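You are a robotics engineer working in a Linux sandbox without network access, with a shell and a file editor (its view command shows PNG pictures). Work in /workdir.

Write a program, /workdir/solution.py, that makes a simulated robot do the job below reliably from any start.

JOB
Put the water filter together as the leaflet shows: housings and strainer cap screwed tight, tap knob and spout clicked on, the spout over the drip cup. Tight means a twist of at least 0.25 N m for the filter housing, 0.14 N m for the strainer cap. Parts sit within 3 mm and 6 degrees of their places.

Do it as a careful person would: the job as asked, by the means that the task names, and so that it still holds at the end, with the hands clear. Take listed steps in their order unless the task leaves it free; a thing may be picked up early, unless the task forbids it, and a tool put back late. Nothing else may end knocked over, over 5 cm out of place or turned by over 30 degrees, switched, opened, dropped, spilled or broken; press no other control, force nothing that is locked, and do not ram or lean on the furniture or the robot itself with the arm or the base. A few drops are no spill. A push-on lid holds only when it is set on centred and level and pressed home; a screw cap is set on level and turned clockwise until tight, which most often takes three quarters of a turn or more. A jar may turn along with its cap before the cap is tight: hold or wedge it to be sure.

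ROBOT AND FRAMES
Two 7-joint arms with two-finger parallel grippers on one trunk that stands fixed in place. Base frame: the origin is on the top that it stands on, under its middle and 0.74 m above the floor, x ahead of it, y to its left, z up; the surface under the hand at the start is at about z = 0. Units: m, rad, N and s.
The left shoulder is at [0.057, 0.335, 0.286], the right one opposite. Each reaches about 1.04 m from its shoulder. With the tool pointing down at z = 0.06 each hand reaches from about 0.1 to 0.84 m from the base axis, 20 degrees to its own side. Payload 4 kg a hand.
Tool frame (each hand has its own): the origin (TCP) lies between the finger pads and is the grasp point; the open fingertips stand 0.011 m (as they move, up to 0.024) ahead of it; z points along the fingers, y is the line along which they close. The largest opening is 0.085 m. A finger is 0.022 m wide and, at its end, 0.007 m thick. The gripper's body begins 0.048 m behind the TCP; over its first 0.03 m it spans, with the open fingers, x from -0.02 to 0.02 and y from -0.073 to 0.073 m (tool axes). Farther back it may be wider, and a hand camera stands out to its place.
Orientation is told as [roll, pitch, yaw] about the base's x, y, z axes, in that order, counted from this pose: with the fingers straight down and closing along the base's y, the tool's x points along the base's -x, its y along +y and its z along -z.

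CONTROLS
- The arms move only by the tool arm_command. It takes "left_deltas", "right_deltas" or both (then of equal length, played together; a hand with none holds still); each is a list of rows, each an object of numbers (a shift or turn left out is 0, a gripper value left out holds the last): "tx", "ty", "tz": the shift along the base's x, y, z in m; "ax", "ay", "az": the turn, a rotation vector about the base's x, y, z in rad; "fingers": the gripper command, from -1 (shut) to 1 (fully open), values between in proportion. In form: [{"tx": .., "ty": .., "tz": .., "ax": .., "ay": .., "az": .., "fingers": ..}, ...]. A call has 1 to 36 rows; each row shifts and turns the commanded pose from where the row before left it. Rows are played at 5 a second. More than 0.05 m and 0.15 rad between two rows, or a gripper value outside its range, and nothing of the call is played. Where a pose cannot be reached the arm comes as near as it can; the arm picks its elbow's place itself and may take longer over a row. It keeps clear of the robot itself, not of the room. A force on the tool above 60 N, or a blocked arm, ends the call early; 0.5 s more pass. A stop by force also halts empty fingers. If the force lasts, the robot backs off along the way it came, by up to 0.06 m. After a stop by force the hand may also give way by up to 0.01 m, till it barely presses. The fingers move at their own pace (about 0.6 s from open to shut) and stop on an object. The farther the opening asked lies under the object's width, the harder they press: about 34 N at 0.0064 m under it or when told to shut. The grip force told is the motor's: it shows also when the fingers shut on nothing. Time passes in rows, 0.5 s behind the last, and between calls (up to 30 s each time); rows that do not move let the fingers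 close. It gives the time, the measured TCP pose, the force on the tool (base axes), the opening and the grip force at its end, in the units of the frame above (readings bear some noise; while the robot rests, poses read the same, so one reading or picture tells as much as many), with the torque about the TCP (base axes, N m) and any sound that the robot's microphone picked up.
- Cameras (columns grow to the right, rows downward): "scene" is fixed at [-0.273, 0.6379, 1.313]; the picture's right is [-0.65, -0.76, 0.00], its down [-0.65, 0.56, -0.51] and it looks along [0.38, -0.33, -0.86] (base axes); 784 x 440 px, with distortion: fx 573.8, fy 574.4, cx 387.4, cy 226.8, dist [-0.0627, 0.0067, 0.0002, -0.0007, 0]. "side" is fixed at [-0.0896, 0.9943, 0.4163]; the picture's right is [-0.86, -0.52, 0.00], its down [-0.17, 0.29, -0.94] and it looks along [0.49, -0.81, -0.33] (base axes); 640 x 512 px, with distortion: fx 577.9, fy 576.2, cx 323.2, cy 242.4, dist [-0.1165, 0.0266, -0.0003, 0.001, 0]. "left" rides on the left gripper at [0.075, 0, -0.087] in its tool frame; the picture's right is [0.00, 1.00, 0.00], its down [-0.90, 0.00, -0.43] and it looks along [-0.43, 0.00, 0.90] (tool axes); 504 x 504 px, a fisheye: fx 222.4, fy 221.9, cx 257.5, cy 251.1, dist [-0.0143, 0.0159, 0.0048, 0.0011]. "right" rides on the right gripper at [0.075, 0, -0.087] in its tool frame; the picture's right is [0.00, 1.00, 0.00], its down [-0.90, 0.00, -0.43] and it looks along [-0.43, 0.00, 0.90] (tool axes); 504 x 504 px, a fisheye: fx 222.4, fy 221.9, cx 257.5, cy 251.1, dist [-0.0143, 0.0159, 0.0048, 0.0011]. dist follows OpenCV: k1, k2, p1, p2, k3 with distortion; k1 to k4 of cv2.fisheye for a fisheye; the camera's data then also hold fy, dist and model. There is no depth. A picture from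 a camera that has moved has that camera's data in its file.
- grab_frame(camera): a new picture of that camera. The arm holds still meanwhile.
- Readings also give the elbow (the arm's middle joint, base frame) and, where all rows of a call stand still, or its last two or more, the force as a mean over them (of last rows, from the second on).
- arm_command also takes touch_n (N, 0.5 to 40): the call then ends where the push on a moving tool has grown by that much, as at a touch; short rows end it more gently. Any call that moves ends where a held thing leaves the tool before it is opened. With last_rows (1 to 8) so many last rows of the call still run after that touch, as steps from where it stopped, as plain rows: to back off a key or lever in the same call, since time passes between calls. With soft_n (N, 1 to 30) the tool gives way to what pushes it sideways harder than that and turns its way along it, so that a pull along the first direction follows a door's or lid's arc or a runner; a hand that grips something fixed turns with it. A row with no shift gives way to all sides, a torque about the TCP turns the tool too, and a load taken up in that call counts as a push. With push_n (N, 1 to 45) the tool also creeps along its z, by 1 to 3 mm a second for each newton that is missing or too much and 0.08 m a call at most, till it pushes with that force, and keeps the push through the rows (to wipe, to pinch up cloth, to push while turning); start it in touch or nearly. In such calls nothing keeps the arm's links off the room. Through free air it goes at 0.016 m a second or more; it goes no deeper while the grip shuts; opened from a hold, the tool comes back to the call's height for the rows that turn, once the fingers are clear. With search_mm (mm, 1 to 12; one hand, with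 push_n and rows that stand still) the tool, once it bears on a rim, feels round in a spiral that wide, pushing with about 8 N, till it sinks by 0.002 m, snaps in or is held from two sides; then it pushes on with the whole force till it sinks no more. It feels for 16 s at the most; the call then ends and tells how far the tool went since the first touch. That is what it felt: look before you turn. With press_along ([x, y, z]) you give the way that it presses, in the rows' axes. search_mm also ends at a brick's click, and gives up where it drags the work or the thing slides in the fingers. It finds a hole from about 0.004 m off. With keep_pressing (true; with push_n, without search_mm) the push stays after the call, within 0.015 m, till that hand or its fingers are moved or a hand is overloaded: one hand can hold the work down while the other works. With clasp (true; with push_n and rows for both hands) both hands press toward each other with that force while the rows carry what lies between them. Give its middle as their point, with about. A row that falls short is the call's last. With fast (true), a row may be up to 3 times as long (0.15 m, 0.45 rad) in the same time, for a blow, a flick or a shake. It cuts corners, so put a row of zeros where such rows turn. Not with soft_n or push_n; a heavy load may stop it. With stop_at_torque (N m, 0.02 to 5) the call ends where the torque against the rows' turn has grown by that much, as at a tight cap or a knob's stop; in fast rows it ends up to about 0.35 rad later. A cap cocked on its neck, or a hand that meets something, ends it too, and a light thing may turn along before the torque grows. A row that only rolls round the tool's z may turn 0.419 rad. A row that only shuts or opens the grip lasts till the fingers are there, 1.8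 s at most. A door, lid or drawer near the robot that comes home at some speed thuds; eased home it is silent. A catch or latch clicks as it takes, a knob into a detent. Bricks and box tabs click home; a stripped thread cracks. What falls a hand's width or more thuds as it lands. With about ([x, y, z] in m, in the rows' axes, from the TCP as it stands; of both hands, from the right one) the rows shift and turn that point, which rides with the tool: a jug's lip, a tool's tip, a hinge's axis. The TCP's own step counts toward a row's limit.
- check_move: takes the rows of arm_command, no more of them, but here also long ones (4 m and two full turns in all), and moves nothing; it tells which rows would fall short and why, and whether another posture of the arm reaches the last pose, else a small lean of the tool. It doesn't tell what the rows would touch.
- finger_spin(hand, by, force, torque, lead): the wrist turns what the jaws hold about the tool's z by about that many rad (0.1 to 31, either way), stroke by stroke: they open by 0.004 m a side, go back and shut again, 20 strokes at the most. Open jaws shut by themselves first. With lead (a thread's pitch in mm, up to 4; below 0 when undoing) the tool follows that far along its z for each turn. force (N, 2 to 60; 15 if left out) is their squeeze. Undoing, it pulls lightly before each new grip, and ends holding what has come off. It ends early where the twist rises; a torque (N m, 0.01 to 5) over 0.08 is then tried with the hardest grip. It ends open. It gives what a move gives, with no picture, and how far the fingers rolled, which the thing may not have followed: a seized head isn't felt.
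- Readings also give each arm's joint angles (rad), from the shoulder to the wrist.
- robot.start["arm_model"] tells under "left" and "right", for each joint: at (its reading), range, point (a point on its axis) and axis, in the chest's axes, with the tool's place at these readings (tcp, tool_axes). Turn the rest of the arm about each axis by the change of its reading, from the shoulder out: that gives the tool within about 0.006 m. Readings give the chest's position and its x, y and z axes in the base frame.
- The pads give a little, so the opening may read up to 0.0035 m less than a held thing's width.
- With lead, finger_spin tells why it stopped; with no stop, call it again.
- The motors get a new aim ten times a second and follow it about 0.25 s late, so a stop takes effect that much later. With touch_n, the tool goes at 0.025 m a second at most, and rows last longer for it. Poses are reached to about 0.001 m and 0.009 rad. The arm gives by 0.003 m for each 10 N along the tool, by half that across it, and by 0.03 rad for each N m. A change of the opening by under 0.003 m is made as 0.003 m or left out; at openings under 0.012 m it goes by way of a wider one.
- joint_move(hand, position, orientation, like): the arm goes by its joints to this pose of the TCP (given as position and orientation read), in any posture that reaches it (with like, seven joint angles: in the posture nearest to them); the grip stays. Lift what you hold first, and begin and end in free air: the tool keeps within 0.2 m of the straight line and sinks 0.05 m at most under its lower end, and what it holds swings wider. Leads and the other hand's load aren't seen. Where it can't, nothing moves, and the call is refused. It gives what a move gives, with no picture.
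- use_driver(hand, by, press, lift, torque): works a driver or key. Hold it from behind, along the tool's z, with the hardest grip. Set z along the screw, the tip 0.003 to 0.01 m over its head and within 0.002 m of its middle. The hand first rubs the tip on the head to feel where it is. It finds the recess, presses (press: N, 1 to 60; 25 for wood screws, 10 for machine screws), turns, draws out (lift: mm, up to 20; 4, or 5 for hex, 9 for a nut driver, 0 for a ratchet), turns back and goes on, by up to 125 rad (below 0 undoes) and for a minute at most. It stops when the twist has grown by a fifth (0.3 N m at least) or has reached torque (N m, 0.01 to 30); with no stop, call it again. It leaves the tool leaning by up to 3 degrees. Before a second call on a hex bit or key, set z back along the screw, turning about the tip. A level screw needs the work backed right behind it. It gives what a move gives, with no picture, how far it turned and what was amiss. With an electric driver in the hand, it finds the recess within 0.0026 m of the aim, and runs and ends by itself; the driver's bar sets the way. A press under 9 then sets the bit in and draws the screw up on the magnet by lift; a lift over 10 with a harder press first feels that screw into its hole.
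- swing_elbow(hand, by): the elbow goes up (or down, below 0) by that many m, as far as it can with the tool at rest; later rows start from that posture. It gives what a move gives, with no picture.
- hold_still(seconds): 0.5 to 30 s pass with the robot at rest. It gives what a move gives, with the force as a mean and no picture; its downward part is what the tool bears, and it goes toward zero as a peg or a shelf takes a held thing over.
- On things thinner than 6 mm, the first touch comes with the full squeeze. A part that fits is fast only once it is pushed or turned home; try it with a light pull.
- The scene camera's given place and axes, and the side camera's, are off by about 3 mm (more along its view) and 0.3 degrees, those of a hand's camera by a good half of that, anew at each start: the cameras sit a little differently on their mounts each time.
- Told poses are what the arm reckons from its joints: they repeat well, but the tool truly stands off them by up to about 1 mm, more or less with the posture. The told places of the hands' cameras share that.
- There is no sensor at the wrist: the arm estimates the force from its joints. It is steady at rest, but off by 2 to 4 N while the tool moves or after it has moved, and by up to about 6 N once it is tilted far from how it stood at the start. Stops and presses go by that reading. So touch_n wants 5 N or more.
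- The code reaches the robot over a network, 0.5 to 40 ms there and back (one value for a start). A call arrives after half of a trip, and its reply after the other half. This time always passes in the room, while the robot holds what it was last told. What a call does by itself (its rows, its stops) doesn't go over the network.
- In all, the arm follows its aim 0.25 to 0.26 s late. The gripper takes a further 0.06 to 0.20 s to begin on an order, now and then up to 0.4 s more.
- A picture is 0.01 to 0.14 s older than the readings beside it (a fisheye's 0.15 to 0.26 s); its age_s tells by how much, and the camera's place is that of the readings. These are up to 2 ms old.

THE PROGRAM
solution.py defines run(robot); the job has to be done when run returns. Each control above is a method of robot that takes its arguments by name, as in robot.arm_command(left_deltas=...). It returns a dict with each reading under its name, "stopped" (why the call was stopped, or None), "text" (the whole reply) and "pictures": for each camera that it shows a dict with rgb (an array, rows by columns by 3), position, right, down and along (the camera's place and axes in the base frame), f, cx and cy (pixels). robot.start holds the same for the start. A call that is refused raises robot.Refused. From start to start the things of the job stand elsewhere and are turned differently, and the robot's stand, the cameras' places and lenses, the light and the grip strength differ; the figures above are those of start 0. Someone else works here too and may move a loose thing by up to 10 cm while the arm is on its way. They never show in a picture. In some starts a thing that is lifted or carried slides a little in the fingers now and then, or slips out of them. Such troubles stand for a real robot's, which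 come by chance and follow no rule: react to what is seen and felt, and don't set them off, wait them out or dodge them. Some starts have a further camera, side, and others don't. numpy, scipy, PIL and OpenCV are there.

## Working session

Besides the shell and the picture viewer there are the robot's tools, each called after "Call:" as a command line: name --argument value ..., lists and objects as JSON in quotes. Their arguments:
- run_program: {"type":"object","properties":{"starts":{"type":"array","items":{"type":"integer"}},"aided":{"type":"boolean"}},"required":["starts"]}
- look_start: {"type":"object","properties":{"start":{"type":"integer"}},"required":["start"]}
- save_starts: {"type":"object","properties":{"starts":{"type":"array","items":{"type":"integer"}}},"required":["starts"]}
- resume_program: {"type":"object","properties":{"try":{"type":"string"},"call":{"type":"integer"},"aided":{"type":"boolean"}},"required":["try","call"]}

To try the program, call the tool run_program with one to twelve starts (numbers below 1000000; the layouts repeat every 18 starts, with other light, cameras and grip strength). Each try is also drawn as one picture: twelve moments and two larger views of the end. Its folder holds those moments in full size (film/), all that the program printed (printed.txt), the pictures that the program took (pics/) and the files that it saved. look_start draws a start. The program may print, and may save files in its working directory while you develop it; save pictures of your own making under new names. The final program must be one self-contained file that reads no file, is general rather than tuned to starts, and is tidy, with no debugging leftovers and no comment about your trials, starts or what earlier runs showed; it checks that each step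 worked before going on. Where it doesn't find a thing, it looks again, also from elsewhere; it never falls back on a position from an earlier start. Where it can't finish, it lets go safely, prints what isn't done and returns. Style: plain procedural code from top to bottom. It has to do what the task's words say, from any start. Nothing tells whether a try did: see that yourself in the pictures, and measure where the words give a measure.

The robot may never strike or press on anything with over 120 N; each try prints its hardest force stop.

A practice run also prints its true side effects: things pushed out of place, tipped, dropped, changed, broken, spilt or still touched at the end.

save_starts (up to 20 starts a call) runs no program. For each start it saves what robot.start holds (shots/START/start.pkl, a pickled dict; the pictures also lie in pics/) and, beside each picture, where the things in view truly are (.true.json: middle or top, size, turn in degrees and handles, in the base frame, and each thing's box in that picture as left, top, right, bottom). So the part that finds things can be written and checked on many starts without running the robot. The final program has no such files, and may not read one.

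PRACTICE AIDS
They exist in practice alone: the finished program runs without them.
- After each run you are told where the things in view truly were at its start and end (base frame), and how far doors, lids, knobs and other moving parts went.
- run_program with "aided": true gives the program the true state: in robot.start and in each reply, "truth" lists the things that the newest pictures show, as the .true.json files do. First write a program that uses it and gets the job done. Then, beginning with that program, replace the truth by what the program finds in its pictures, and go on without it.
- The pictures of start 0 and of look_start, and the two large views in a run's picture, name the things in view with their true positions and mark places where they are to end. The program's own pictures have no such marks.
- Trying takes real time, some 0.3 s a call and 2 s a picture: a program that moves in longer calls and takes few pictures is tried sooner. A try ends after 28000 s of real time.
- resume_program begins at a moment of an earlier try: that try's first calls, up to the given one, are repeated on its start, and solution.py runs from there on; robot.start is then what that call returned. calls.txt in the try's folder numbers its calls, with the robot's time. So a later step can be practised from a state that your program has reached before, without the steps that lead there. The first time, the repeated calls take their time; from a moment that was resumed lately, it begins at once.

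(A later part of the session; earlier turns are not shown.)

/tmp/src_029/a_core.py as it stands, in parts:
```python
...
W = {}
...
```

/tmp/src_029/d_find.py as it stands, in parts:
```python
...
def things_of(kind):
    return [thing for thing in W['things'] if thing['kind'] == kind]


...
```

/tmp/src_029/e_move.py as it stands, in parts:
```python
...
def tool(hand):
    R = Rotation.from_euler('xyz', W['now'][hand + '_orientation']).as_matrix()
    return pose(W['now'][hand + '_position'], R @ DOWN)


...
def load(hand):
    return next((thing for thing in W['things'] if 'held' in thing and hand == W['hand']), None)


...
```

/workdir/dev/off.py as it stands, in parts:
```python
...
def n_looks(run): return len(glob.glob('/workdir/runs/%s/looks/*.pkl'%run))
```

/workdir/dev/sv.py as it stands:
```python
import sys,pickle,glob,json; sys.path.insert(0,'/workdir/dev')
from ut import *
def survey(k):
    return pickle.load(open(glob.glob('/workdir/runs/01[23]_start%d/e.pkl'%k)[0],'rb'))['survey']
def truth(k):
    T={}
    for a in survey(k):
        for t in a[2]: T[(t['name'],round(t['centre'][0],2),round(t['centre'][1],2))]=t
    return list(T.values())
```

Call:
run_program --starts '[65,66,67,68,69,70,71,72,73,74,75,76]' --aided true

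```text
start 65: the program ran to its end; ended at 1637 s after 855 calls; force stops 0; side effects: none; picture: runs/029_start65/film.png
truly, at the start (base frame, m): water filter base middle [0.335, -0.141, 0.029], turned -88.0 degrees; sealing ring middle [0.25, 0.26, 0.015], turned -90.0 degrees; sediment cartridge middle [0.334, 0.237, 0.052], turned 71.0 degrees; sealing ring middle [0.25, 0.172, 0.015], turned -90.0 degrees; carbon cartridge middle [0.538, -0.54, 0.048], turned -123.0 degrees; sealing ring middle [0.25, -0.415, 0.015], turned -90.0 degrees; mineral cartridge middle [0.412, 0.129, 0.052], turned -48.0 degrees; mesh strainer middle [0.442, 0.194, 0.02], turned -121.0 degrees; drip cup middle [0.11, -0.535, 0.012], turned 131.0 degrees; filter housing middle [0.59, 0.192, 0.027], turned 37.0 degrees; filter housing middle [0.423, 0.253, 0.031], turned -98.0 degrees; filter housing middle [0.159, -0.223, 0.027], turned -39.0 degrees; strainer cap middle [0.306, 0.386, 0.015], turned -47.0 degrees; spout middle [0.403, -0.53, 0.071], turned -90.0 degrees; tap knob middle [0.365, -0.473, 0.015], turned -81.0 degrees; water filter leaflet middle [0.601, -0.159, 0.133], turned -89.0 degrees
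truly, at the end (base frame, m): water filter base middle [0.335, -0.14, 0.029], turned -88.0 degrees; sealing ring middle [0.365, -0.019, 0.038], turned 170.0 degrees; sediment cartridge middle [0.365, -0.019, 0.084], turned 43.0 degrees; sealing ring middle [0.367, -0.099, 0.038], turned 79.0 degrees; carbon cartridge middle [0.368, -0.1, 0.084], turned -62.0 degrees; sealing ring middle [0.371, -0.179, 0.038], turned -123.0 degrees; mineral cartridge middle [0.37, -0.18, 0.084], turned -77.0 degrees; mesh strainer middle [0.282, -0.022, 0.052], turned -127.0 degrees; drip cup middle [0.302, -0.272, 0.048], turned 63.0 degrees; filter housing middle [0.368, -0.099, 0.094], turned -162.0 degrees; filter housing middle [0.366, -0.019, 0.094], turned 166.0 degrees; filter housing middle [0.37, -0.179, 0.094], turned -82.0 degrees; strainer cap middle [0.282, -0.022, 0.058], turned -125.0 degrees; spout middle [0.344, -0.27, 0.104], turned -88.0 degrees; tap knob middle [0.286, -0.182, 0.05], turned 0.0 degrees
The water filter is put together.
sim 1637 s, cpu 88 s, 179 MB, 855 calls

start 66: the program ran to its end; ended at 1809 s after 1006 calls; force stops 0; side effects: none; picture: runs/029_start66/film.png
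truly, at the start (base frame, m): water filter base middle [0.342, -0.14, 0.029], turned -90.0 degrees; sealing ring middle [0.25, 0.26, 0.015], turned -90.0 degrees; sediment cartridge middle [0.321, 0.172, 0.052], turned -88.0 degrees; sealing ring middle [0.25, 0.172, 0.015], turned -90.0 degrees; carbon cartridge middle [0.457, -0.299, 0.048], turned -178.0 degrees; sealing ring middle [0.214, -0.469, 0.015], turned -80.0 degrees; mineral cartridge middle [0.426, 0.112, 0.052], turned -31.0 degrees; mesh strainer middle [0.087, 0.104, 0.016], turned 129.0 degrees; drip cup middle [0.404, -0.435, 0.016], turned 22.0 degrees; filter housing middle [0.562, 0.169, 0.027], turned 74.0 degrees; filter housing middle [0.166, -0.057, 0.027], turned 143.0 degrees; filter housing middle [0.173, -0.298, 0.027], turned 81.0 degrees; strainer cap middle [0.115, 0.045, 0.015], turned -132.0 degrees; spout middle [0.385, -0.554, 0.071], turned -80.0 degrees; tap knob middle [0.354, -0.514, 0.015], turned 115.0 degrees; water filter leaflet middle [0.592, -0.14, 0.133], turned -90.0 degrees
truly, at the end (base frame, m): water filter base middle [0.342, -0.139, 0.029], turned -91.0 degrees; sediment cartridge middle [0.378, -0.018, 0.084], turned 43.0 degrees; carbon cartridge middle [0.377, -0.098, 0.084], turned -139.0 degrees; sealing ring middle [0.375, -0.18, 0.038], turned -74.0 degrees; mineral cartridge middle [0.376, -0.18, 0.084], turned -51.0 degrees; mesh strainer middle [0.293, -0.018, 0.052], turned 74.0 degrees; drip cup middle [0.301, -0.269, 0.048], turned 52.0 degrees; filter housing middle [0.377, -0.019, 0.094], turned 71.0 degrees; filter housing middle [0.375, -0.179, 0.094], turned -138.0 degrees; filter housing middle [0.376, -0.099, 0.094], turned -107.0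 degrees; strainer cap middle [0.293, -0.018, 0.058], turned -75.0 degrees; spout middle [0.345, -0.27, 0.104], turned -88.0 degrees; tap knob middle [0.291, -0.178, 0.05], turned 175.0 degrees
The water filter is put together.
sim 1809 s, cpu 116 s, 172 MB, 1006 calls

start 67: the program ran to its end; ended at 1381 s after 739 calls; force stops 0; side effects: none; picture: runs/029_start67/film.png
truly, at the start (base frame, m): water filter base middle [0.342, -0.174, 0.029], turned -91.0 degrees; sealing ring middle [0.22, 0.201, 0.015], turned -92.0 degrees; sediment cartridge middle [0.294, 0.094, 0.052], turned 7.0 degrees; sealing ring middle [0.218, 0.113, 0.015], turned -92.0 degrees; carbon cartridge middle [0.226, -0.584, 0.052], turned -151.0 degrees; sealing ring middle [0.25, -0.465, 0.015], turned -90.0 degrees; mineral cartridge middle [0.411, 0.145, 0.052], turned -172.0 degrees; mesh strainer middle [0.249, 0.035, 0.02], turned 19.0 degrees; drip cup middle [0.598, -0.448, 0.012], turned 55.0 degrees; filter housing middle [0.451, 0.291, 0.027], turned -11.0 degrees; filter housing middle [0.139, -0.115, 0.027], turned -4.0 degrees; filter housing middle [0.388, -0.687, 0.027], turned 164.0 degrees; strainer cap middle [0.516, 0.143, 0.015], turned 35.0 degrees; spout middle [0.403, -0.58, 0.071], turned -90.0 degrees; tap knob middle [0.285, -0.521, 0.015], turned 1.0 degrees; water filter leaflet middle [0.606, -0.186, 0.133], turned -90.0 degrees
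truly, at the end (base frame, m): water filter base middle [0.341, -0.174, 0.029], turned -90.0 degrees; sealing ring middle [0.375, -0.135, 0.038], turned -94.0 degrees; sediment cartridge middle [0.376, -0.054, 0.084], turned -4.0 degrees; sealing ring middle [0.374, -0.053, 0.038], turned -30.0 degrees; carbon cartridge middle [0.376, -0.133, 0.084], turned -61.0 degrees; sealing ring middle [0.376, -0.213, 0.039], turned -135.0 degrees; mineral cartridge middle [0.375, -0.214, 0.084], turned 158.0 degrees; mesh strainer middle [0.292, -0.052, 0.052], turned 0.0 degrees; drip cup middle [0.302, -0.303, 0.048], turned 75.0 degrees; filter housing middle [0.375, -0.214, 0.094], turned -85.0 degrees; filter housing middle [0.376, -0.054, 0.094], turned 162.0 degrees; filter housing middle [0.375, -0.134, 0.094], turned -72.0 degrees; strainer cap middle [0.292, -0.053, 0.058], turned 28.0 degrees; spout middle [0.345, -0.303, 0.104], turned -91.0 degrees; tap knob middle [0.291, -0.213, 0.05], turned -150.0 degrees
The water filter is put together.
sim 1381 s, cpu 88 s, 179 MB, 739 calls

start 68: the program ran to its end; ended at 1405 s after 720 calls; force stops 0; side effects: none; picture: runs/029_start68/film.png
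truly, at the start (base frame, m): water filter base middle [0.268, -0.213, 0.029], turned 74.0 degrees; sealing ring middle [0.193, 0.196, 0.015], turned -98.0 degrees; sediment cartridge middle [0.274, 0.109, 0.052], turned -98.0 degrees; sealing ring middle [0.181, 0.109, 0.015], turned -98.0 degrees; carbon cartridge middle [0.078, -0.439, 0.048], turned -49.0 degrees; sealing ring middle [0.23, -0.497, 0.015], turned -93.0 degrees; mineral cartridge middle [0.325, 0.342, 0.048], turned 110.0 degrees; mesh strainer middle [0.236, 0.023, 0.02], turned -131.0 degrees; drip cup middle [0.268, -0.62, 0.016], turned -118.0 degrees; filter housing middle [0.534, 0.135, 0.027], turned 60.0 degrees; filter housing middle [0.366, 0.116, 0.031], turned -129.0 degrees; filter housing middle [0.382, -0.558, 0.031], turned -168.0 degrees; strainer cap middle [0.372, 0.012, 0.019], turned -143.0 degrees; spout middle [0.375, -0.621, 0.071], turned -93.0 degrees; tap knob middle [0.328, -0.539, 0.015], turned -27.0 degrees; water filter leaflet middle [0.548, -0.21, 0.133], turned -88.0 degrees
truly, at the end (base frame, m): water filter base middle [0.267, -0.213, 0.029], turned 74.0 degrees; sealing ring middle [0.246, -0.166, 0.038], turned 36.0 degrees; sediment cartridge middle [0.202, -0.319, 0.084], turned 16.0 degrees; sealing ring middle [0.201, -0.319, 0.038], turned 82.0 degrees; carbon cartridge middle [0.224, -0.242, 0.084], turned 55.0 degrees; sealing ring middle [0.225, -0.242, 0.038], turned 24.0 degrees; mineral cartridge middle [0.246, -0.165, 0.084], turned 3.0 degrees; mesh strainer middle [0.282, -0.343, 0.052], turned 162.0 degrees; drip cup middle [0.341, -0.099, 0.048], turned -115.0 degrees; filter housing middle [0.224, -0.242, 0.094], turned 43.0 degrees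; filter housing middle [0.201, -0.319, 0.094], turned 36.0 degrees; filter housing middle [0.246, -0.165, 0.094], turned 158.0 degrees; strainer cap middle [0.282, -0.343, 0.058], turned 93.0 degrees; spout middle [0.299, -0.089, 0.104], turned 71.0 degrees; tap knob middle [0.327, -0.189, 0.05], turned -59.0 degrees
The water filter is put together.
sim 1405 s, cpu 64 s, 174 MB, 720 calls

start 69: the program ran to its end; ended at 1256 s after 687 calls; force stops 0; side effects: none; picture: runs/029_start69/film.png
truly, at the start (base frame, m): water filter base middle [0.302, -0.152, 0.029], turned -56.0 degrees; sealing ring middle [0.25, 0.26, 0.015], turned -90.0 degrees; sediment cartridge middle [0.342, 0.184, 0.052], turned -90.0 degrees; sealing ring middle [0.25, 0.172, 0.015], turned -90.0 degrees; carbon cartridge middle [0.541, -0.389, 0.048], turned -47.0 degrees; sealing ring middle [0.25, -0.415, 0.015], turned -90.0 degrees; mineral cartridge middle [0.525, 0.216, 0.048], turned 50.0 degrees; mesh strainer middle [0.526, 0.124, 0.016], turned -124.0 degrees; drip cup middle [0.132, -0.453, 0.012], turned -137.0 degrees; filter housing middle [0.341, 0.226, 0.03], turned -82.0 degrees; filter housing middle [0.451, 0.125, 0.057], turned 16.0 degrees; filter housing middle [0.432, -0.41, 0.057], turned -90.0 degrees; strainer cap middle [0.063, 0.071, 0.015], turned 144.0 degrees; spout middle [0.403, -0.53, 0.071], turned -90.0 degrees; tap knob middle [0.313, -0.477, 0.015], turned 167.0 degrees; water filter leaflet middle [0.6, -0.126, 0.133], turned -90.0 degrees
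truly, at the end (base frame, m): water filter base middle [0.303, -0.151, 0.029], turned -57.0 degrees; sealing ring middle [0.308, -0.098, 0.038], turned 153.0 degrees; sediment cartridge middle [0.265, -0.032, 0.084], turned -116.0 degrees; sealing ring middle [0.265, -0.034, 0.038], turned -53.0 degrees; carbon cartridge middle [0.309, -0.099, 0.084], turned 77.0 degrees; sealing ring middle [0.354, -0.165, 0.038], turned -125.0 degrees; mineral cartridge middle [0.354, -0.167, 0.084], turned 4.0 degrees; mesh strainer middle [0.196, -0.078, 0.052], turned -140.0 degrees; drip cup middle [0.344, -0.281, 0.048], turned -53.0 degrees; filter housing middle [0.354, -0.166, 0.094], turned 106.0 degrees; filter housing middle [0.265, -0.032, 0.094], turned -19.0 degrees; filter housing middle [0.31, -0.099, 0.094], turned -46.0 degrees; strainer cap middle [0.195, -0.079, 0.058], turned -161.0 degrees; spout middle [0.38, -0.26, 0.104], turned -52.0 degrees; tap knob middle [0.283, -0.212, 0.05], turned -139.0 degrees
The water filter is put together.
sim 1256 s, cpu 63 s, 177 MB, 687 calls

start 70: the program ran to its end; ended at 1464 s after 778 calls; force stops 0; side effects: none; picture: runs/029_start70/film.png
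truly, at the start (base frame, m): water filter base middle [0.296, -0.166, 0.029], turned -84.0 degrees; sealing ring middle [0.2, 0.21, 0.015], turned -90.0 degrees; sediment cartridge middle [0.292, 0.135, 0.052], turned -90.0 degrees; sealing ring middle [0.2, 0.122, 0.015], turned -90.0 degrees; carbon cartridge middle [0.186, -0.671, 0.048], turned 164.0 degrees; sealing ring middle [0.194, -0.43, 0.015], turned -96.0 degrees; mineral cartridge middle [0.069, 0.212, 0.048], turned 90.0 degrees; mesh strainer middle [0.172, -0.103, 0.016], turned -5.0 degrees; drip cup middle [0.356, -0.67, 0.012], turned -171.0 degrees; filter housing middle [0.42, 0.312, 0.027], turned 159.0 degrees; filter housing middle [0.379, 0.191, 0.031], turned -86.0 degrees; filter housing middle [0.501, -0.497, 0.027], turned 67.0 degrees; strainer cap middle [0.555, 0.184, 0.015], turned 100.0 degrees; spout middle [0.334, -0.56, 0.071], turned -96.0 degrees; tap knob middle [0.262, -0.49, 0.015], turned 177.0 degrees; water filter leaflet middle [0.551, -0.134, 0.133], turned -89.0 degrees
truly, at the end (base frame, m): water filter base middle [0.297, -0.166, 0.029], turned -84.0 degrees; sealing ring middle [0.326, -0.121, 0.038], turned 148.0 degrees; sediment cartridge middle [0.318, -0.042, 0.084], turned -101.0 degrees; sealing ring middle [0.319, -0.044, 0.038], turned 124.0 degrees; carbon cartridge middle [0.327, -0.122, 0.084], turned -89.0 degrees; sealing ring middle [0.336, -0.201, 0.038], turned -147.0 degrees; mineral cartridge middle [0.335, -0.201, 0.084], turned 146.0 degrees; mesh strainer middle [0.234, -0.052, 0.052], turned -55.0 degrees; drip cup middle [0.275, -0.299, 0.048], turned -105.0 degrees; filter housing middle [0.326, -0.122, 0.094], turned -72.0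 degrees; filter housing middle [0.318, -0.043, 0.094], turned 176.0 degrees; filter housing middle [0.335, -0.202, 0.094], turned -63.0 degrees; strainer cap middle [0.234, -0.052, 0.058], turned -7.0 degrees; spout middle [0.316, -0.296, 0.104], turned -82.0 degrees; tap knob middle [0.252, -0.211, 0.05], turned -126.0 degrees
The water filter is put together.
sim 1464 s, cpu 96 s, 175 MB, 778 calls

start 71: the program ran to its end; ended at 1415 s after 765 calls; force stops 0; side effects: none; picture: runs/029_start71/film.png
truly, at the start (base frame, m): water filter base middle [0.254, -0.192, 0.029], turned 100.0 degrees; sealing ring middle [0.2, 0.21, 0.015], turned -90.0 degrees; sediment cartridge middle [0.305, 0.105, 0.052], turned 75.0 degrees; sealing ring middle [0.2, 0.122, 0.015], turned -90.0 degrees; carbon cartridge middle [0.05, -0.603, 0.048], turned -119.0 degrees; sealing ring middle [0.2, -0.465, 0.015], turned -90.0 degrees; mineral cartridge middle [0.068, 0.048, 0.048], turned -93.0 degrees; mesh strainer middle [0.059, -0.129, 0.016], turned 74.0 degrees; drip cup middle [0.1, -0.431, 0.012], turned -22.0 degrees; filter housing middle [0.489, 0.161, 0.027], turned -125.0 degrees; filter housing middle [0.374, 0.064, 0.031], turned 179.0 degrees; filter housing middle [0.547, -0.534, 0.027], turned 95.0 degrees; strainer cap middle [0.307, 0.331, 0.015], turned -50.0 degrees; spout middle [0.353, -0.58, 0.071], turned -90.0 degrees; tap knob middle [0.261, -0.551, 0.015], turned -4.0 degrees; water filter leaflet middle [0.542, -0.19, 0.133], turned -90.0 degrees
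truly, at the end (base frame, m): water filter base middle [0.253, -0.193, 0.029], turned 100.0 degrees; sealing ring middle [0.226, -0.238, 0.038], turned 115.0 degrees; sediment cartridge middle [0.241, -0.318, 0.084], turned 155.0 degrees; sealing ring middle [0.241, -0.316, 0.039], turned 33.0 degrees; carbon cartridge middle [0.227, -0.238, 0.084], turned 1.0 degrees; sealing ring middle [0.214, -0.159, 0.038], turned -140.0 degrees; mineral cartridge middle [0.213, -0.16, 0.084], turned -112.0 degrees; drip cup middle [0.268, -0.058, 0.048], turned 98.0 degrees; filter housing middle [0.227, -0.239, 0.094], turned 21.0 degrees; filter housing middle [0.241, -0.318, 0.094], turned -20.0 degrees; filter housing middle [0.213, -0.16, 0.094], turned 139.0 degrees; strainer cap middle [0.324, -0.303, 0.058], turned -6.0 degrees; spout middle [0.226, -0.067, 0.104], turned 99.0 degrees; tap knob middle [0.296, -0.145, 0.05], turned -174.0 degrees
The water filter is put together.
sim 1415 s, cpu 72 s, 177 MB, 765 calls

start 72: the program ran to its end; ended at 1681 s after 855 calls; force stops 0; side effects: none; picture: runs/029_start72/film.png
truly, at the start (base frame, m): water filter base middle [0.334, 0.061, 0.029], turned -79.0 degrees; sealing ring middle [0.25, 0.46, 0.015], turned -90.0 degrees; sediment cartridge middle [0.382, 0.346, 0.052], turned -55.0 degrees; sealing ring middle [0.25, 0.372, 0.015], turned -90.0 degrees; carbon cartridge middle [0.413, -0.25, 0.052], turned 2.0 degrees; sealing ring middle [0.228, -0.208, 0.015], turned -85.0 degrees; mineral cartridge middle [0.4, 0.455, 0.052], turned -56.0 degrees; mesh strainer middle [0.392, 0.526, 0.016], turned -93.0 degrees; drip cup middle [0.55, -0.222, 0.012], turned 90.0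 degrees; filter housing middle [0.586, 0.382, 0.027], turned -34.0 degrees; filter housing middle [0.138, 0.477, 0.027], turned -111.0 degrees; filter housing middle [0.383, -0.453, 0.027], turned -33.0 degrees; strainer cap middle [0.179, 0.16, 0.015], turned 72.0 degrees; spout middle [0.389, -0.31, 0.071], turned -85.0 degrees; tap knob middle [0.366, -0.262, 0.015], turned 9.0 degrees; water filter leaflet middle [0.603, 0.064, 0.133], turned -89.0 degrees
truly, at the end (base frame, m): water filter base middle [0.335, 0.061, 0.029], turned -80.0 degrees; sealing ring middle [0.376, 0.027, 0.038], turned -95.0 degrees; sediment cartridge middle [0.347, 0.185, 0.084], turned -85.0 degrees; sealing ring middle [0.346, 0.185, 0.039], turned -49.0 degrees; carbon cartridge middle [0.361, 0.107, 0.084], turned -9.0 degrees; mineral cartridge middle [0.376, 0.027, 0.084], turned -116.0 degrees; mesh strainer middle [0.264, 0.169, 0.052], turned 127.0 degrees; drip cup middle [0.321, -0.074, 0.048], turned 170.0 degrees; filter housing middle [0.361, 0.106, 0.094], turned -78.0 degrees; filter housing middle [0.375, 0.028, 0.094], turned -46.0 degrees; filter housing middle [0.347, 0.185, 0.094], turned -29.0 degrees; strainer cap middle [0.264, 0.17, 0.058], turned 55.0 degrees; spout middle [0.362, -0.066, 0.104], turned -80.0 degrees; tap knob middle [0.293, 0.012, 0.05], turned 50.0 degrees
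The water filter is put together.
sim 1681 s, cpu 117 s, 179 MB, 855 calls

start 73: the program ran to its end; ended at 1437 s after 767 calls; force stops 0; side effects: none; picture: runs/029_start73/film.png
truly, at the start (base frame, m): water filter base middle [0.35, 0.067, 0.029], turned -92.0 degrees; sealing ring middle [0.248, 0.452, 0.015], turned -93.0 degrees; sediment cartridge middle [0.312, 0.388, 0.052], turned 48.0 degrees; sealing ring middle [0.243, 0.364, 0.015], turned -93.0 degrees; carbon cartridge middle [0.285, -0.382, 0.052], turned 104.0 degrees; sealing ring middle [0.256, -0.239, 0.015], turned -89.0 degrees; mineral cartridge middle [0.19, 0.547, 0.048], turned 38.0 degrees; mesh strainer middle [0.173, 0.455, 0.008], turned -114.0 degrees; drip cup middle [0.176, -0.005, 0.012], turned -17.0 degrees; filter housing middle [0.295, 0.579, 0.027], turned 141.0 degrees; filter housing middle [0.58, 0.353, 0.027], turned 75.0 degrees; filter housing middle [0.153, -0.177, 0.027], turned -89.0 degrees; strainer cap middle [0.176, 0.138, 0.015], turned -67.0 degrees; spout middle [0.411, -0.351, 0.071], turned -89.0 degrees; tap knob middle [0.328, -0.282, 0.015], turned 17.0 degrees; cartridge tray middle [0.336, 0.378, 0.006], turned -93.0 degrees
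truly, at the end (base frame, m): water filter base middle [0.348, 0.068, 0.029], turned -91.0 degrees; sealing ring middle [0.38, 0.028, 0.039], turned -174.0 degrees; sediment cartridge middle [0.384, 0.188, 0.084], turned 17.0 degrees; sealing ring middle [0.383, 0.186, 0.038], turned -35.0 degrees; carbon cartridge middle [0.381, 0.107, 0.084], turned 169.0 degrees; sealing ring middle [0.382, 0.107, 0.038], turned -97.0 degrees; mineral cartridge middle [0.38, 0.026, 0.084], turned -63.0 degrees; mesh strainer middle [0.301, 0.189, 0.052], turned -117.0 degrees; drip cup middle [0.308, -0.061, 0.048], turned 2.0 degrees; filter housing middle [0.381, 0.027, 0.094], turned -177.0 degrees; filter housing middle [0.384, 0.187, 0.094], turned 76.0 degrees; filter housing middle [0.383, 0.107, 0.094], turned -163.0 degrees; strainer cap middle [0.3, 0.189, 0.058], turned -103.0 degrees; spout middle [0.35, -0.061, 0.104], turned -92.0 degrees; tap knob middle [0.297, 0.029, 0.05], turned 106.0 degrees
The water filter is put together.
sim 1437 s, cpu 95 s, 175 MB, 767 calls

start 74: the program ran to its end; ended at 1376 s after 721 calls; force stops 0; side effects: none; picture: runs/029_start74/film.png
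truly, at the start (base frame, m): water filter base middle [0.342, -0.14, 0.029], turned -90.0 degrees; sealing ring middle [0.25, 0.26, 0.015], turned -90.0 degrees; sediment cartridge middle [0.359, 0.172, 0.052], turned 175.0 degrees; sealing ring middle [0.25, 0.172, 0.015], turned -90.0 degrees; carbon cartridge middle [0.261, -0.502, 0.052], turned 32.0 degrees; sealing ring middle [0.25, -0.415, 0.015], turned -90.0 degrees; mineral cartridge middle [0.314, 0.349, 0.048], turned 74.0 degrees; mesh strainer middle [0.326, 0.118, 0.02], turned 24.0 degrees; drip cup middle [0.159, -0.601, 0.012], turned -8.0 degrees; filter housing middle [0.533, 0.216, 0.027], turned -101.0 degrees; filter housing middle [0.199, -0.027, 0.027], turned -103.0 degrees; filter housing middle [0.174, -0.223, 0.027], turned 111.0 degrees; strainer cap middle [0.582, 0.334, 0.015], turned 52.0 degrees; spout middle [0.403, -0.53, 0.071], turned -90.0 degrees; tap knob middle [0.333, -0.411, 0.015], turned -100.0 degrees; water filter leaflet middle [0.604, -0.091, 0.133], turned -91.0 degrees
truly, at the end (base frame, m): water filter base middle [0.343, -0.141, 0.029], turned -91.0 degrees; sealing ring middle [0.379, -0.023, 0.038], turned -57.0 degrees; sediment cartridge middle [0.377, -0.021, 0.084], turned 155.0 degrees; sealing ring middle [0.377, -0.1, 0.038], turned -30.0 degrees; carbon cartridge middle [0.377, -0.102, 0.084], turned 112.0 degrees; sealing ring middle [0.377, -0.182, 0.039], turned -140.0 degrees; mineral cartridge middle [0.377, -0.182, 0.084], turned -27.0 degrees; mesh strainer middle [0.294, -0.02, 0.052], turned 5.0 degrees; drip cup middle [0.302, -0.271, 0.048], turned 72.0 degrees; filter housing middle [0.376, -0.182, 0.094], turned -108.0 degrees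; filter housing middle [0.378, -0.022, 0.094], turned -178.0 degrees; filter housing middle [0.377, -0.102, 0.094], turned -100.0 degrees; strainer cap middle [0.294, -0.021, 0.058], turned 107.0 degrees; spout middle [0.346, -0.272, 0.104], turned -89.0 degrees; tap knob middle [0.292, -0.181, 0.05], turned 50.0 degrees
The water filter is put together.
sim 1376 s, cpu 79 s, 177 MB, 721 calls

start 75: the program ran to its end; ended at 1307 s after 712 calls; force stops 0; side effects: none; picture: runs/029_start75/film.png
truly, at the start (base frame, m): water filter base middle [0.343, -0.148, 0.029], turned -87.0 degrees; sealing ring middle [0.242, 0.25, 0.015], turned -88.0 degrees; sediment cartridge middle [0.343, 0.197, 0.052], turned -175.0 degrees; sealing ring middle [0.245, 0.162, 0.015], turned -88.0 degrees; carbon cartridge middle [0.202, -0.227, 0.048], turned -155.0 degrees; sealing ring middle [0.25, -0.415, 0.015], turned -90.0 degrees; mineral cartridge middle [0.174, -0.119, 0.048], turned -4.0 degrees; mesh strainer middle [0.454, 0.096, 0.02], turned -42.0 degrees; drip cup middle [0.299, -0.541, 0.016], turned -115.0 degrees; filter housing middle [0.211, 0.367, 0.027], turned -34.0 degrees; filter housing middle [0.384, 0.37, 0.027], turned -1.0 degrees; filter housing middle [0.31, -0.665, 0.027], turned -14.0 degrees; strainer cap middle [0.406, 0.257, 0.019], turned -25.0 degrees; spout middle [0.403, -0.53, 0.071], turned -90.0 degrees; tap knob middle [0.371, -0.467, 0.015], turned 4.0 degrees; water filter leaflet middle [0.604, -0.087, 0.133], turned -89.0 degrees
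truly, at the end (base frame, m): water filter base middle [0.343, -0.148, 0.029], turned -87.0 degrees; sealing ring middle [0.374, -0.106, 0.039], turned 153.0 degrees; sediment cartridge middle [0.371, -0.026, 0.084], turned 168.0 degrees; sealing ring middle [0.371, -0.028, 0.038], turned -70.0 degrees; carbon cartridge middle [0.376, -0.107, 0.084], turned -132.0 degrees; sealing ring middle [0.379, -0.186, 0.038], turned -142.0 degrees; mineral cartridge middle [0.38, -0.187, 0.084], turned 19.0 degrees; drip cup middle [0.312, -0.28, 0.048], turned -22.0 degrees; filter housing middle [0.371, -0.027, 0.094], turned 165.0 degrees; filter housing middle [0.379, -0.187, 0.094], turned -169.0 degrees; filter housing middle [0.375, -0.107, 0.094], turned -82.0 degrees; strainer cap middle [0.287, -0.031, 0.058], turned -111.0 degrees; spout middle [0.355, -0.279, 0.104], turned -85.0 degrees; tap knob middle [0.295, -0.191, 0.05], turned 85.0 degrees
The water filter is put together.
sim 1307 s, cpu 66 s, 172 MB, 712 calls

start 76: the program ran to its end; ended at 1611 s after 868 calls; force stops 0; side effects: none; picture: runs/029_start76/film.png
truly, at the start (base frame, m): water filter base middle [0.287, -0.172, 0.029], turned -88.0 degrees; sealing ring middle [0.193, 0.249, 0.015], turned -91.0 degrees; sediment cartridge middle [0.284, 0.172, 0.052], turned -91.0 degrees; sealing ring middle [0.191, 0.161, 0.015], turned -91.0 degrees; carbon cartridge middle [0.213, -0.635, 0.052], turned 150.0 degrees; sealing ring middle [0.175, -0.502, 0.015], turned -87.0 degrees; mineral cartridge middle [0.108, -0.032, 0.048], turned 41.0 degrees; mesh strainer middle [0.521, 0.227, 0.016], turned 33.0 degrees; drip cup middle [0.557, -0.558, 0.012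], turned 136.0 degrees; filter housing middle [0.282, 0.347, 0.027], turned 170.0 degrees; filter housing middle [0.323, 0.256, 0.031], turned 153.0 degrees; filter housing middle [0.357, -0.541, 0.031], turned -171.0 degrees; strainer cap middle [0.162, -0.123, 0.015], turned 49.0 degrees; spout middle [0.334, -0.608, 0.071], turned -87.0 degrees; tap knob middle [0.263, -0.508, 0.015], turned -161.0 degrees; water filter leaflet middle [0.516, -0.204, 0.133], turned -89.0 degrees
truly, at the end (base frame, m): water filter base middle [0.288, -0.172, 0.029], turned -89.0 degrees; sealing ring middle [0.32, -0.13, 0.038], turned 127.0 degrees; sediment cartridge middle [0.319, -0.05, 0.084], turned -120.0 degrees; sealing ring middle [0.319, -0.051, 0.038], turned -70.0 degrees; carbon cartridge middle [0.32, -0.131, 0.084], turned -129.0 degrees; sealing ring middle [0.322, -0.21, 0.038], turned -32.0 degrees; mineral cartridge middle [0.323, -0.21, 0.084], turned 72.0 degrees; mesh strainer middle [0.236, -0.053, 0.052], turned -98.0 degrees; drip cup middle [0.253, -0.302, 0.048], turned -153.0 degrees; filter housing middle [0.319, -0.051, 0.094], turned 140.0 degrees; filter housing middle [0.321, -0.131, 0.094], turned -62.0 degrees; filter housing middle [0.323, -0.211, 0.094], turned 11.0 degrees; strainer cap middle [0.235, -0.053, 0.058], turned -76.0 degrees; spout middle [0.295, -0.3, 0.104], turned -91.0 degrees; tap knob middle [0.239, -0.213, 0.05], turned -30.0 degrees
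The water filter is put together.
sim 1611 s, cpu 104 s, 177 MB, 868 calls
```

```bash
cd /workdir; cat dev/ev.sh; dev/ev.sh 029 2>&1 | cut -c1-200 | head -120
```

```text
#!/bin/bash
# ev.sh RUN : notable events
grep -v "advance\|calibrate_hand\|<route (\|LOOK" runs/$1/log.txt | grep "left the\|<pick False\|>put_aside\|>find_again\|>find_base_again\|<plan_nudge\|REFUSED\|<set_down False\|<screw False\|>survey\|<follow_parts [a-z]\|<put False\|<route None\|<find_parts (.*@\|>unhook\|<click_home False\|sits False\|follow_base False\|FORCED\|Traceback" | awk '$1>100' | sed 's/  */ /g; s/arm_c //; s/joint_move REFUSED/REFUSED/' | cut -c1-${W:-150}
grep: runs/029/log.txt: No such file or directory
```

```bash
cd /workdir; cat dev/off.py; cat dev/t65.py; cat runs/029_start69/printed.txt | tail -20
```

```text
import sys,pickle,time; sys.path.insert(0,'/workdir/dev')
from sv import survey as load_survey, truth, save, grid
import glob
for f in sorted(glob.glob('/workdir/src/[a-y]_*.py')): exec(compile(open(f).read(),f,'exec'))
NAME={'sealing ring':'ring','filter housing':'housing','mesh strainer':'strainer','strainer cap':'cap','tap knob':'knob','drip cup':'cup','water filter base':'base','water filter leaflet':'leaflet','cartridge tray':'tray','spout tray':'tray'}
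def true_pose(t):
    kind=NAME.get(t['name'],t['name']); c=np.array(t['centre']); y=np.radians(t['yaw'])
    if kind=='base': T=pose((*c[:2],0),spin(Z,y))
    elif kind=='tray': T=pose((*c[:2],0),spin(Z,y+np.pi/2))
    elif kind=='leaflet': T=pose((*c[:2],0),spin(Z,y+np.pi/2))@pose((-.0965,0,0))
    elif kind=='spout': T=pose((*c[:2],.004),spin(Z,y+np.pi/2))@pose((.040,0,0),spin(Y,-.035))
    elif t['tilt']>60: T=pose(c,spin(Z,y)@spin(Y,np.pi/2))
    else: T=pose(c)
    return dict(kind=kind,pose=T)
def setup(k):
    W.clear(); load_arms(pickle.load(open('/workdir/shots/%d/start.pkl'%k,'rb'))); W['mount']={h:np.eye(4) for h in HANDS}
def views_of(k):
    return [make_view(p,HANDS[i//6],r) for i,(p,r,_) in enumerate(load_survey(k))]
def rgb_of(v,dim=True):
    im=v['image'][...,:3].astype(float); m=1-v['image'][...,3:]/255
    if dim: im=im*(1-.5*m)+m*np.array([60,0,60])
    return np.clip(im,0,255).astype(np.uint8)
def overlay(v,things,zoom=2,at=None,size=60,others=(),dim=True):
    im=rgb_of(v,dim); o=np.zeros(2)
    if at is not None:
        c=project(v,np.array(at,float)); o=np.round(c)-size; im=cv2.warpAffine(im,np.array([[1,0,-o[0]],[0,1,-o[1]]],float),(2*size,2*size))
    im=cv2.resize(im,None,fx=zoom,fy=zoom,interpolation=cv2.INTER_CUBIC)
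    for t in things:
        P,out,px,off,cl=edges(t,v,2,others)
        for uv,c in zip((project(v,P)-o+.5)*zoom-.5,cl):
            cv2.circle(im,(int(uv[0]*16),int(uv[1]*16)),16,(255,255,0) if c>.4 else (255,0,255),-1,16,4)
    return im

def load_look(run,n,restore=True):
    pic,hand,rd,state,tr=pickle.load(open('/workdir/runs/%s/looks/%03d.pkl'%(run,n),'rb'))
    pic['rgb']=cv2.imdecode(pic['rgb'],1)
    if restore: W.clear(); W.update(state); W['now']=rd
    v=make_view(pic,hand,rd); v['truth']=tr; v['now']=rd; v['state']=state; return v
def n_looks(run): return len(glob.glob('/workdir/runs/%s/looks/*.pkl'%run))
__name__='x'; exec(open('/workdir/dev/off.py').read())
np.set_printoptions(precision=1,suppress=True,linewidth=200)
ims=[]
for a in sys.argv[1:]:
    run,n=a.split(':'); n=int(n)
    v0=load_look(run,n); v1=load_look(run,n+1); hand=v1['hand']; th=load(hand)
    ok=follow_load(th,hand,[v0,v1]); T=tool(hand)
    true=dict(th,pose=T@th['true grip']) if 'true grip' in th else th
    t=[x for x in v1['truth'] if x['name']=='spout'][0]
    print(a,ok,'fit m',[round(match(th,[v],screens(th)),2) for v in (v0,v1)],'true m',[round(match(true,[v],screens(th)),2) for v in (v0,v1)],'foot err',(th['pose']-true['pose'])[:3,3]*1000,
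      'true centre err',(carry(true['pose'],[(-.037,0,.068)])[0]-t['centre'])*1000)
    ims+= [overlay(v0,[th],5,middle(th),62,screens(th)),overlay(v0,[true],5,middle(th),62,screens(th)),overlay(v0,[],5,middle(th),62)]
save('/workdir/dev/a.png',grid(ims,3))
The water filter is put together.
sim 1256 s, cpu 63 s, 177 MB, 687 calls
```

```bash
cd /workdir; for k in 65 66 67 68 69 70 71 72 73 74 75 76; do echo "== $k"; W=130 dev/ev.sh 029_start$k; done
```

```text
== 65
 230.7 >unhook ring [-1. -0. -0.]
 488.2 #266 REFUSED it found no way there; nothing moved
1318.3 #685 joint r -> [ 303.1 -349.8 185.1] F [ 2. -1.3 0.8] Tz 0.04 w 37.6 STOP: stopped (right hand): the held thing left the t
1318.3 <put False 
1318.3 >put_aside cup right
1341.5 >survey (view,view,view)
1407.9 <find_parts (cup) cup@[ 298. -324. 23.] err [ 0.7 -1.4 -1.4] tilt 90.0/90 m0.75 [cpu 1.9]
1512.4 #787 REFUSED it found no way there; nothing moved
1514.3 #789 REFUSED it found no way there; nothing moved
1525.2 <route None 
1525.2 <route None 
1525.2 <route None 
== 66
 272.4 #148 r 7x[ -0.4 -0.3 120.2 0.1 -0. 0. ] -> [319.4 173.7 243.2] F [ 1.4 -0.1 -1.5] Tz 0.04 w 23.5 STOP: stopped in row 7 (ri
 272.4 <put False 
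 272.4 >put_aside sedi right
 296.2 >survey (view,view,view)
 360.3 <find_parts (sedi) sedi@[305. 135. 21.] err [-0.4 0.5 0.4] tilt 89.6/90 m0.82 [cpu 1.9]
 419.6 #219 l 7x[ 0.2 0.3 120.3 0.1 0. 0. ] -> [312.3 90.7 148.8] F [-2.5 -0.9 -1.6] Tz 0.06 w 23.5 STOP: stopped in row 6 (left h
 419.6 <put False 
 419.6 >put_aside sedi left
 439.5 >survey (view,view,view)
 503.6 <find_parts (sedi) sedi@[298. 89. 26.] err [ 0.7 -0.3 0.4] tilt 83.0/83 m0.84 [cpu 1.8]
 821.0 #436 REFUSED it found no way there; nothing moved
 822.3 #438 REFUSED it found no way there; nothing moved
 824.2 #440 REFUSED it found no way there; nothing moved
 824.2 #441 REFUSED it found no way there; nothing moved
 824.2 <put False 
 824.2 >put_aside hous left
 824.2 #442 REFUSED it found no way there; nothing moved
 824.2 #443 REFUSED it found no way there; nothing moved
 824.2 #444 REFUSED it found no way there; nothing moved
 824.2 <put False 
 824.2 #445 REFUSED it found no way there; nothing moved
 824.2 #446 REFUSED it found no way there; nothing moved
 824.2 #447 REFUSED it found no way there; nothing moved
 824.2 <put False 
 824.2 #448 REFUSED it found no way there; nothing moved
 824.2 #449 REFUSED it found no way there; nothing moved
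 824.2 #450 REFUSED it found no way there; nothing moved
 824.2 <put False 
 824.2 <put False 
 824.2 <put False 
 866.1 #476 REFUSED it found no way there; nothing moved
 867.3 #478 REFUSED it found no way there; nothing moved
 868.7 #480 REFUSED it found no way there; nothing moved
 870.0 #482 REFUSED it found no way there; nothing moved
 870.0 #483 REFUSED it found no way there; nothing moved
 870.0 <put False 
 870.0 >put_aside hous left
 870.0 #484 REFUSED it found no way there; nothing moved
 870.0 #485 REFUSED it found no way there; nothing moved
 870.0 #486 REFUSED it found no way there; nothing moved
 870.0 <put False 
 870.0 #487 REFUSED it found no way there; nothing moved
 874.0 #489 REFUSED it found no way there; nothing moved
 874.0 #490 REFUSED it found no way there; nothing moved
 874.0 <put False 
 874.0 #491 REFUSED it found no way there; nothing moved
 874.0 #492 REFUSED it found no way there; nothing moved
 874.0 #493 REFUSED it found no way there; nothing moved
 874.0 <put False 
 874.0 <put False 
 874.0 <put False 
1080.0 #593 r 5x[-0.1 -0.1 24.6 -0.1 0.1 -0. ] {'touch_n': 12} -> [137.1 -28.3 65.4] F [ 1.6 -1.1 -3.5] Tz -0.09 w 44.1 STOP: stop
1082.1 <put False 
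1082.1 >put_aside hous right
1101.1 >survey (view,view,view)
1166.6 <find_parts (hous) hous@[160. -70. 27.] err [-0.7 0.4 -0. ] tilt 89.4/90 m0.83 [cpu 3.2]
1458.7 <follow_base False base@[ 341. -137. 29.] err [-1.1 1.9 0.4] tilt 0.1/0 yaw -90.8/-91.0 m0.20 
1459.9 >find_base_again right
== 67
 291.1 >unhook ring [ 0.6 0.8 -0. ]
 443.0 <pick False 
1272.9 <follow_parts spou spou@[ 399. -587. 70.] err [-3.7 -6.5 -0.6] tilt 2.0/2 m0.46 
1273.7 >find_again spou
1295.2 <find_parts (spou) spou@[ 402. -580. 70.] err [-0.8 -0.1 -0.5] tilt 2.0/2 m0.41 [cpu 1.5]
1295.2 <pick False [cpu 1.7]
== 68
 775.6 <plan_nudge (right,<[ 363.5 -557.3 87.4] 17deg>,[ 0.1 0. -0. ],True) [cpu 1.8]
 810.1 >find_again hous
 832.0 <find_parts (hous) hous@[ 419. -553. 32.] err [ 0.5 -1.6 0.7] tilt 89.9/90 m0.80 [cpu 1.4]
1202.6 <follow_parts knob knob@[ 329. -540. 15.] err [-47.7 32.5 -0.1] tilt 0.0/0 m0.82 
1204.1 >find_again knob
1224.9 <find_parts (knob) knob@[ 377. -574. 15.] err [-0.1 -1.1 -0.1] tilt 0.0/0 m0.86 
1224.9 <pick False 
== 69
 297.0 >unhook ring [ 0.7 0.7 -0. ]
== 70
 601.8 #317 REFUSED it found no way there; nothing moved
 601.8 #318 REFUSED it found no way there; nothing moved
 601.8 #319 REFUSED it found no way there; nothing moved
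 601.8 <put False 
 601.8 >put_aside hous right
 601.8 <put False 
 601.8 <put False 
 601.8 <put False 
 601.8 #320 REFUSED it found no way there; nothing moved
 601.8 #321 REFUSED it found no way there; nothing moved
 601.8 #322 REFUSED it found no way there; nothing moved
 601.8 <put False 
 601.8 <put False 
== 71
 189.0 >unhook ring [-0.2 1. -0. ]
 257.8 >unhook ring [-0.8 0.6 -0. ]
== 72
1081.3 #526 l 7x[ -0.6 0. 124.7 -0.1 0.1 -0. ] -> [391. 525.4 122. ] F [-0.3 -0.6 -0.2] Tz 0.01 w 6.8 STOP: stopped in row 3 (left
1081.3 <put False 
1081.3 >put_aside stra left
1105.5 >survey (view,view,view)
1176.2 <find_parts (stra) stra@[270. 616. 9.] err [-0.6 1.2 -0.1] tilt 89.8/90 m0.71 [cpu 10.1]
== 73
 187.1 >unhook ring [-0.8 0.6 -0. ]
 989.2 <pick False 
1004.5 <pick False 
1013.3 <pick False 
== 74
1001.9 <follow_parts cap cap@[581. 335. 15.] err [20.3 52.7 -0.1] tilt 0.0/0 m0.71 
1003.3 >find_again cap
1026.9 <find_parts (cap) cap@[560. 283. 15.] err [-1.2 1.2 -0.1] tilt 0.0/0 m0.86 
1026.9 <pick False [cpu 1.0]
== 75
 174.7 >unhook ring [-0.3 -1. -0. ]
 313.9 <set_down False 
== 76
 173.7 >unhook ring [-0.8 0.6 -0. ]
 193.1 >unhook ring [-1. -0.2 -0. ]
 507.7 #293 r 7x[ -0.2 -0.2 125.9 -0. -0.1 -0. ] -> [474.6 98.8 138.3] F [-1.5 0. -1.2] Tz -0.15 w 43.7 STOP: stopped in row 5 (ri
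 507.7 <put False 
 507.7 >put_aside hous right
 528.2 >survey (view,view,view)
 592.5 <find_parts (hous) hous@[522. 99. 28.] err [ 1.6 -0.1 0.6] tilt 89.4/90 m0.82 [cpu 2.8]
```

```bash
cd /workdir; cat > dev/t66.py <<'E'
__name__='x'; exec(open('/workdir/dev/off.py').read())
np.set_printoptions(precision=1,suppress=True,linewidth=200)
# believed vs true spout yaw at each look around its handling
for run in sys.argv[1:]:
    out=[]
    for n in range(n_looks(run)-12,n_looks(run)):
        pic,hand,rd,state,tr=pickle.load(open('/workdir/runs/%s/looks/%03d.pkl'%(run,n),'rb'))
        W.clear(); W.update(state); W['now']=rd
        sp=things_of('spout'); t=[x for x in tr if x['name']=='spout']; b=[x for x in tr if 'base' in x['name']]
        if not sp or not t: continue
        th=sp[0]; T=tool(W['hand'])@th['held'] if 'held' in th else th['pose']
        yaw=np.degrees(np.arctan2(T[1,0],T[0,0]))-90
        e=(yaw-t[0]['yaw']+180)%360-180
        out.append('%d%s%s %.1f'%(n,hand[0],'H' if 'held' in th else 'F' if 'fast' in th else '',e))
    by=np.degrees(np.arctan2(W['base']['pose'][1,0],W['base']['pose'][0,0]))
    print(run,' | '.join(out),' base err %.1f'%((by-b[0]['yaw']+180)%360-180) if b else '')
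E
python dev/t66.py 029_start{65..76}
```

```text
029_start65 115l 4.5 | 116l 4.5 | 117l 4.5 | 118r 4.5 | 119rH 1.7 | 120lH -0.6 | 121rH -0.6 | 122rH 0.4 | 123rF -0.0 | 124rF -0.5 | 125rF -0.5 | 126rF -0.5  base err -0.5
029_start66 154r 1.0 | 155r 1.0 | 156r 1.0 | 157r 1.0 | 158rH -1.3 | 159lH -2.2 | 160rH -2.2 | 161rH -1.5 | 162rF -1.9 | 163rF -2.6 | 164rF -2.6 | 165rF -2.6  base err 0.4
029_start67 95r 0.7 | 96rH -0.3 | 97lH -0.3 | 98rH -0.3 | 99rH 0.7 | 100rF 1.0 | 101rF 0.7 | 102rF 0.7 | 103rF 0.7  base err -0.3
029_start68 92r 1.5 | 93r 1.5 | 94r 1.5 | 95r 1.5 | 96rH 1.3 | 97lH 1.3 | 98rH 1.3 | 99rH 2.4 | 100rF 3.1 | 101rF 3.0 | 102rF 3.0 | 103rF 3.0  base err -0.0
029_start69 81r 3.2 | 82r 3.2 | 83r 3.2 | 84r 3.2 | 85rH 0.3 | 86lH -2.0 | 87rH -2.0 | 88rH -2.4 | 89rF -3.8 | 90rF -4.7 | 91rF -4.7 | 92rF -4.7  base err 0.3
029_start70 95r 0.5 | 96r 0.5 | 97r 0.5 | 98r 0.5 | 99rH -1.8 | 100lH -1.8 | 101rH -1.8 | 102rH -2.0 | 103rF -1.1 | 104rF -1.3 | 105rF -1.3 | 106rF -1.3  base err 0.7
029_start71 93r 0.5 | 94r 0.5 | 95r 0.5 | 96r 0.5 | 97rH 1.7 | 98lH 1.7 | 99rH 1.7 | 100rH 2.2 | 101rF 1.5 | 102rF 1.4 | 103rF 1.4 | 104rF 1.4  base err 0.4
029_start72 114r 3.0 | 115r 3.0 | 116r 3.0 | 117r 3.0 | 118rH 1.6 | 119lH 1.1 | 120rH 1.1 | 121rH 1.1 | 122rF 0.8 | 123rF 0.2 | 124rF 0.2 | 125rF 0.2  base err 0.2
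029_start73 95r 15.0 | 96r 15.0 | 97r 15.0 | 98r 15.0 | 99rH 1.7 | 100lH 1.7 | 101rH 1.7 | 102rH 1.7 | 103rF 1.1 | 104rF 0.7 | 105rF 0.7 | 106rF 0.7  base err -0.3
029_start74 90r 0.2 | 91r 0.2 | 92r 0.2 | 93r 0.2 | 94rH -0.3 | 95lH -0.3 | 96rH -0.3 | 97rH -0.8 | 98rF -0.7 | 99rF -1.0 | 100rF -1.0 | 101rF -1.0  base err 1.0
029_start75 87r 8.6 | 88r 8.6 | 89r 8.6 | 90r 8.6 | 91rH 2.9 | 92lH 2.9 | 93rH 2.9 | 94rH 1.3 | 95rF -1.3 | 96rF -2.1 | 97rF -2.1 | 98rF -2.1  base err -0.1
029_start76 118r 2.6 | 119r 2.6 | 120r 2.6 | 121r 2.6 | 122rH 1.4 | 123lH 1.4 | 124rH 1.4 | 125rH 2.8 | 126rF 2.5 | 127rF 2.2 | 128rF 2.2 | 129rF 2.2  base err 0.2
```

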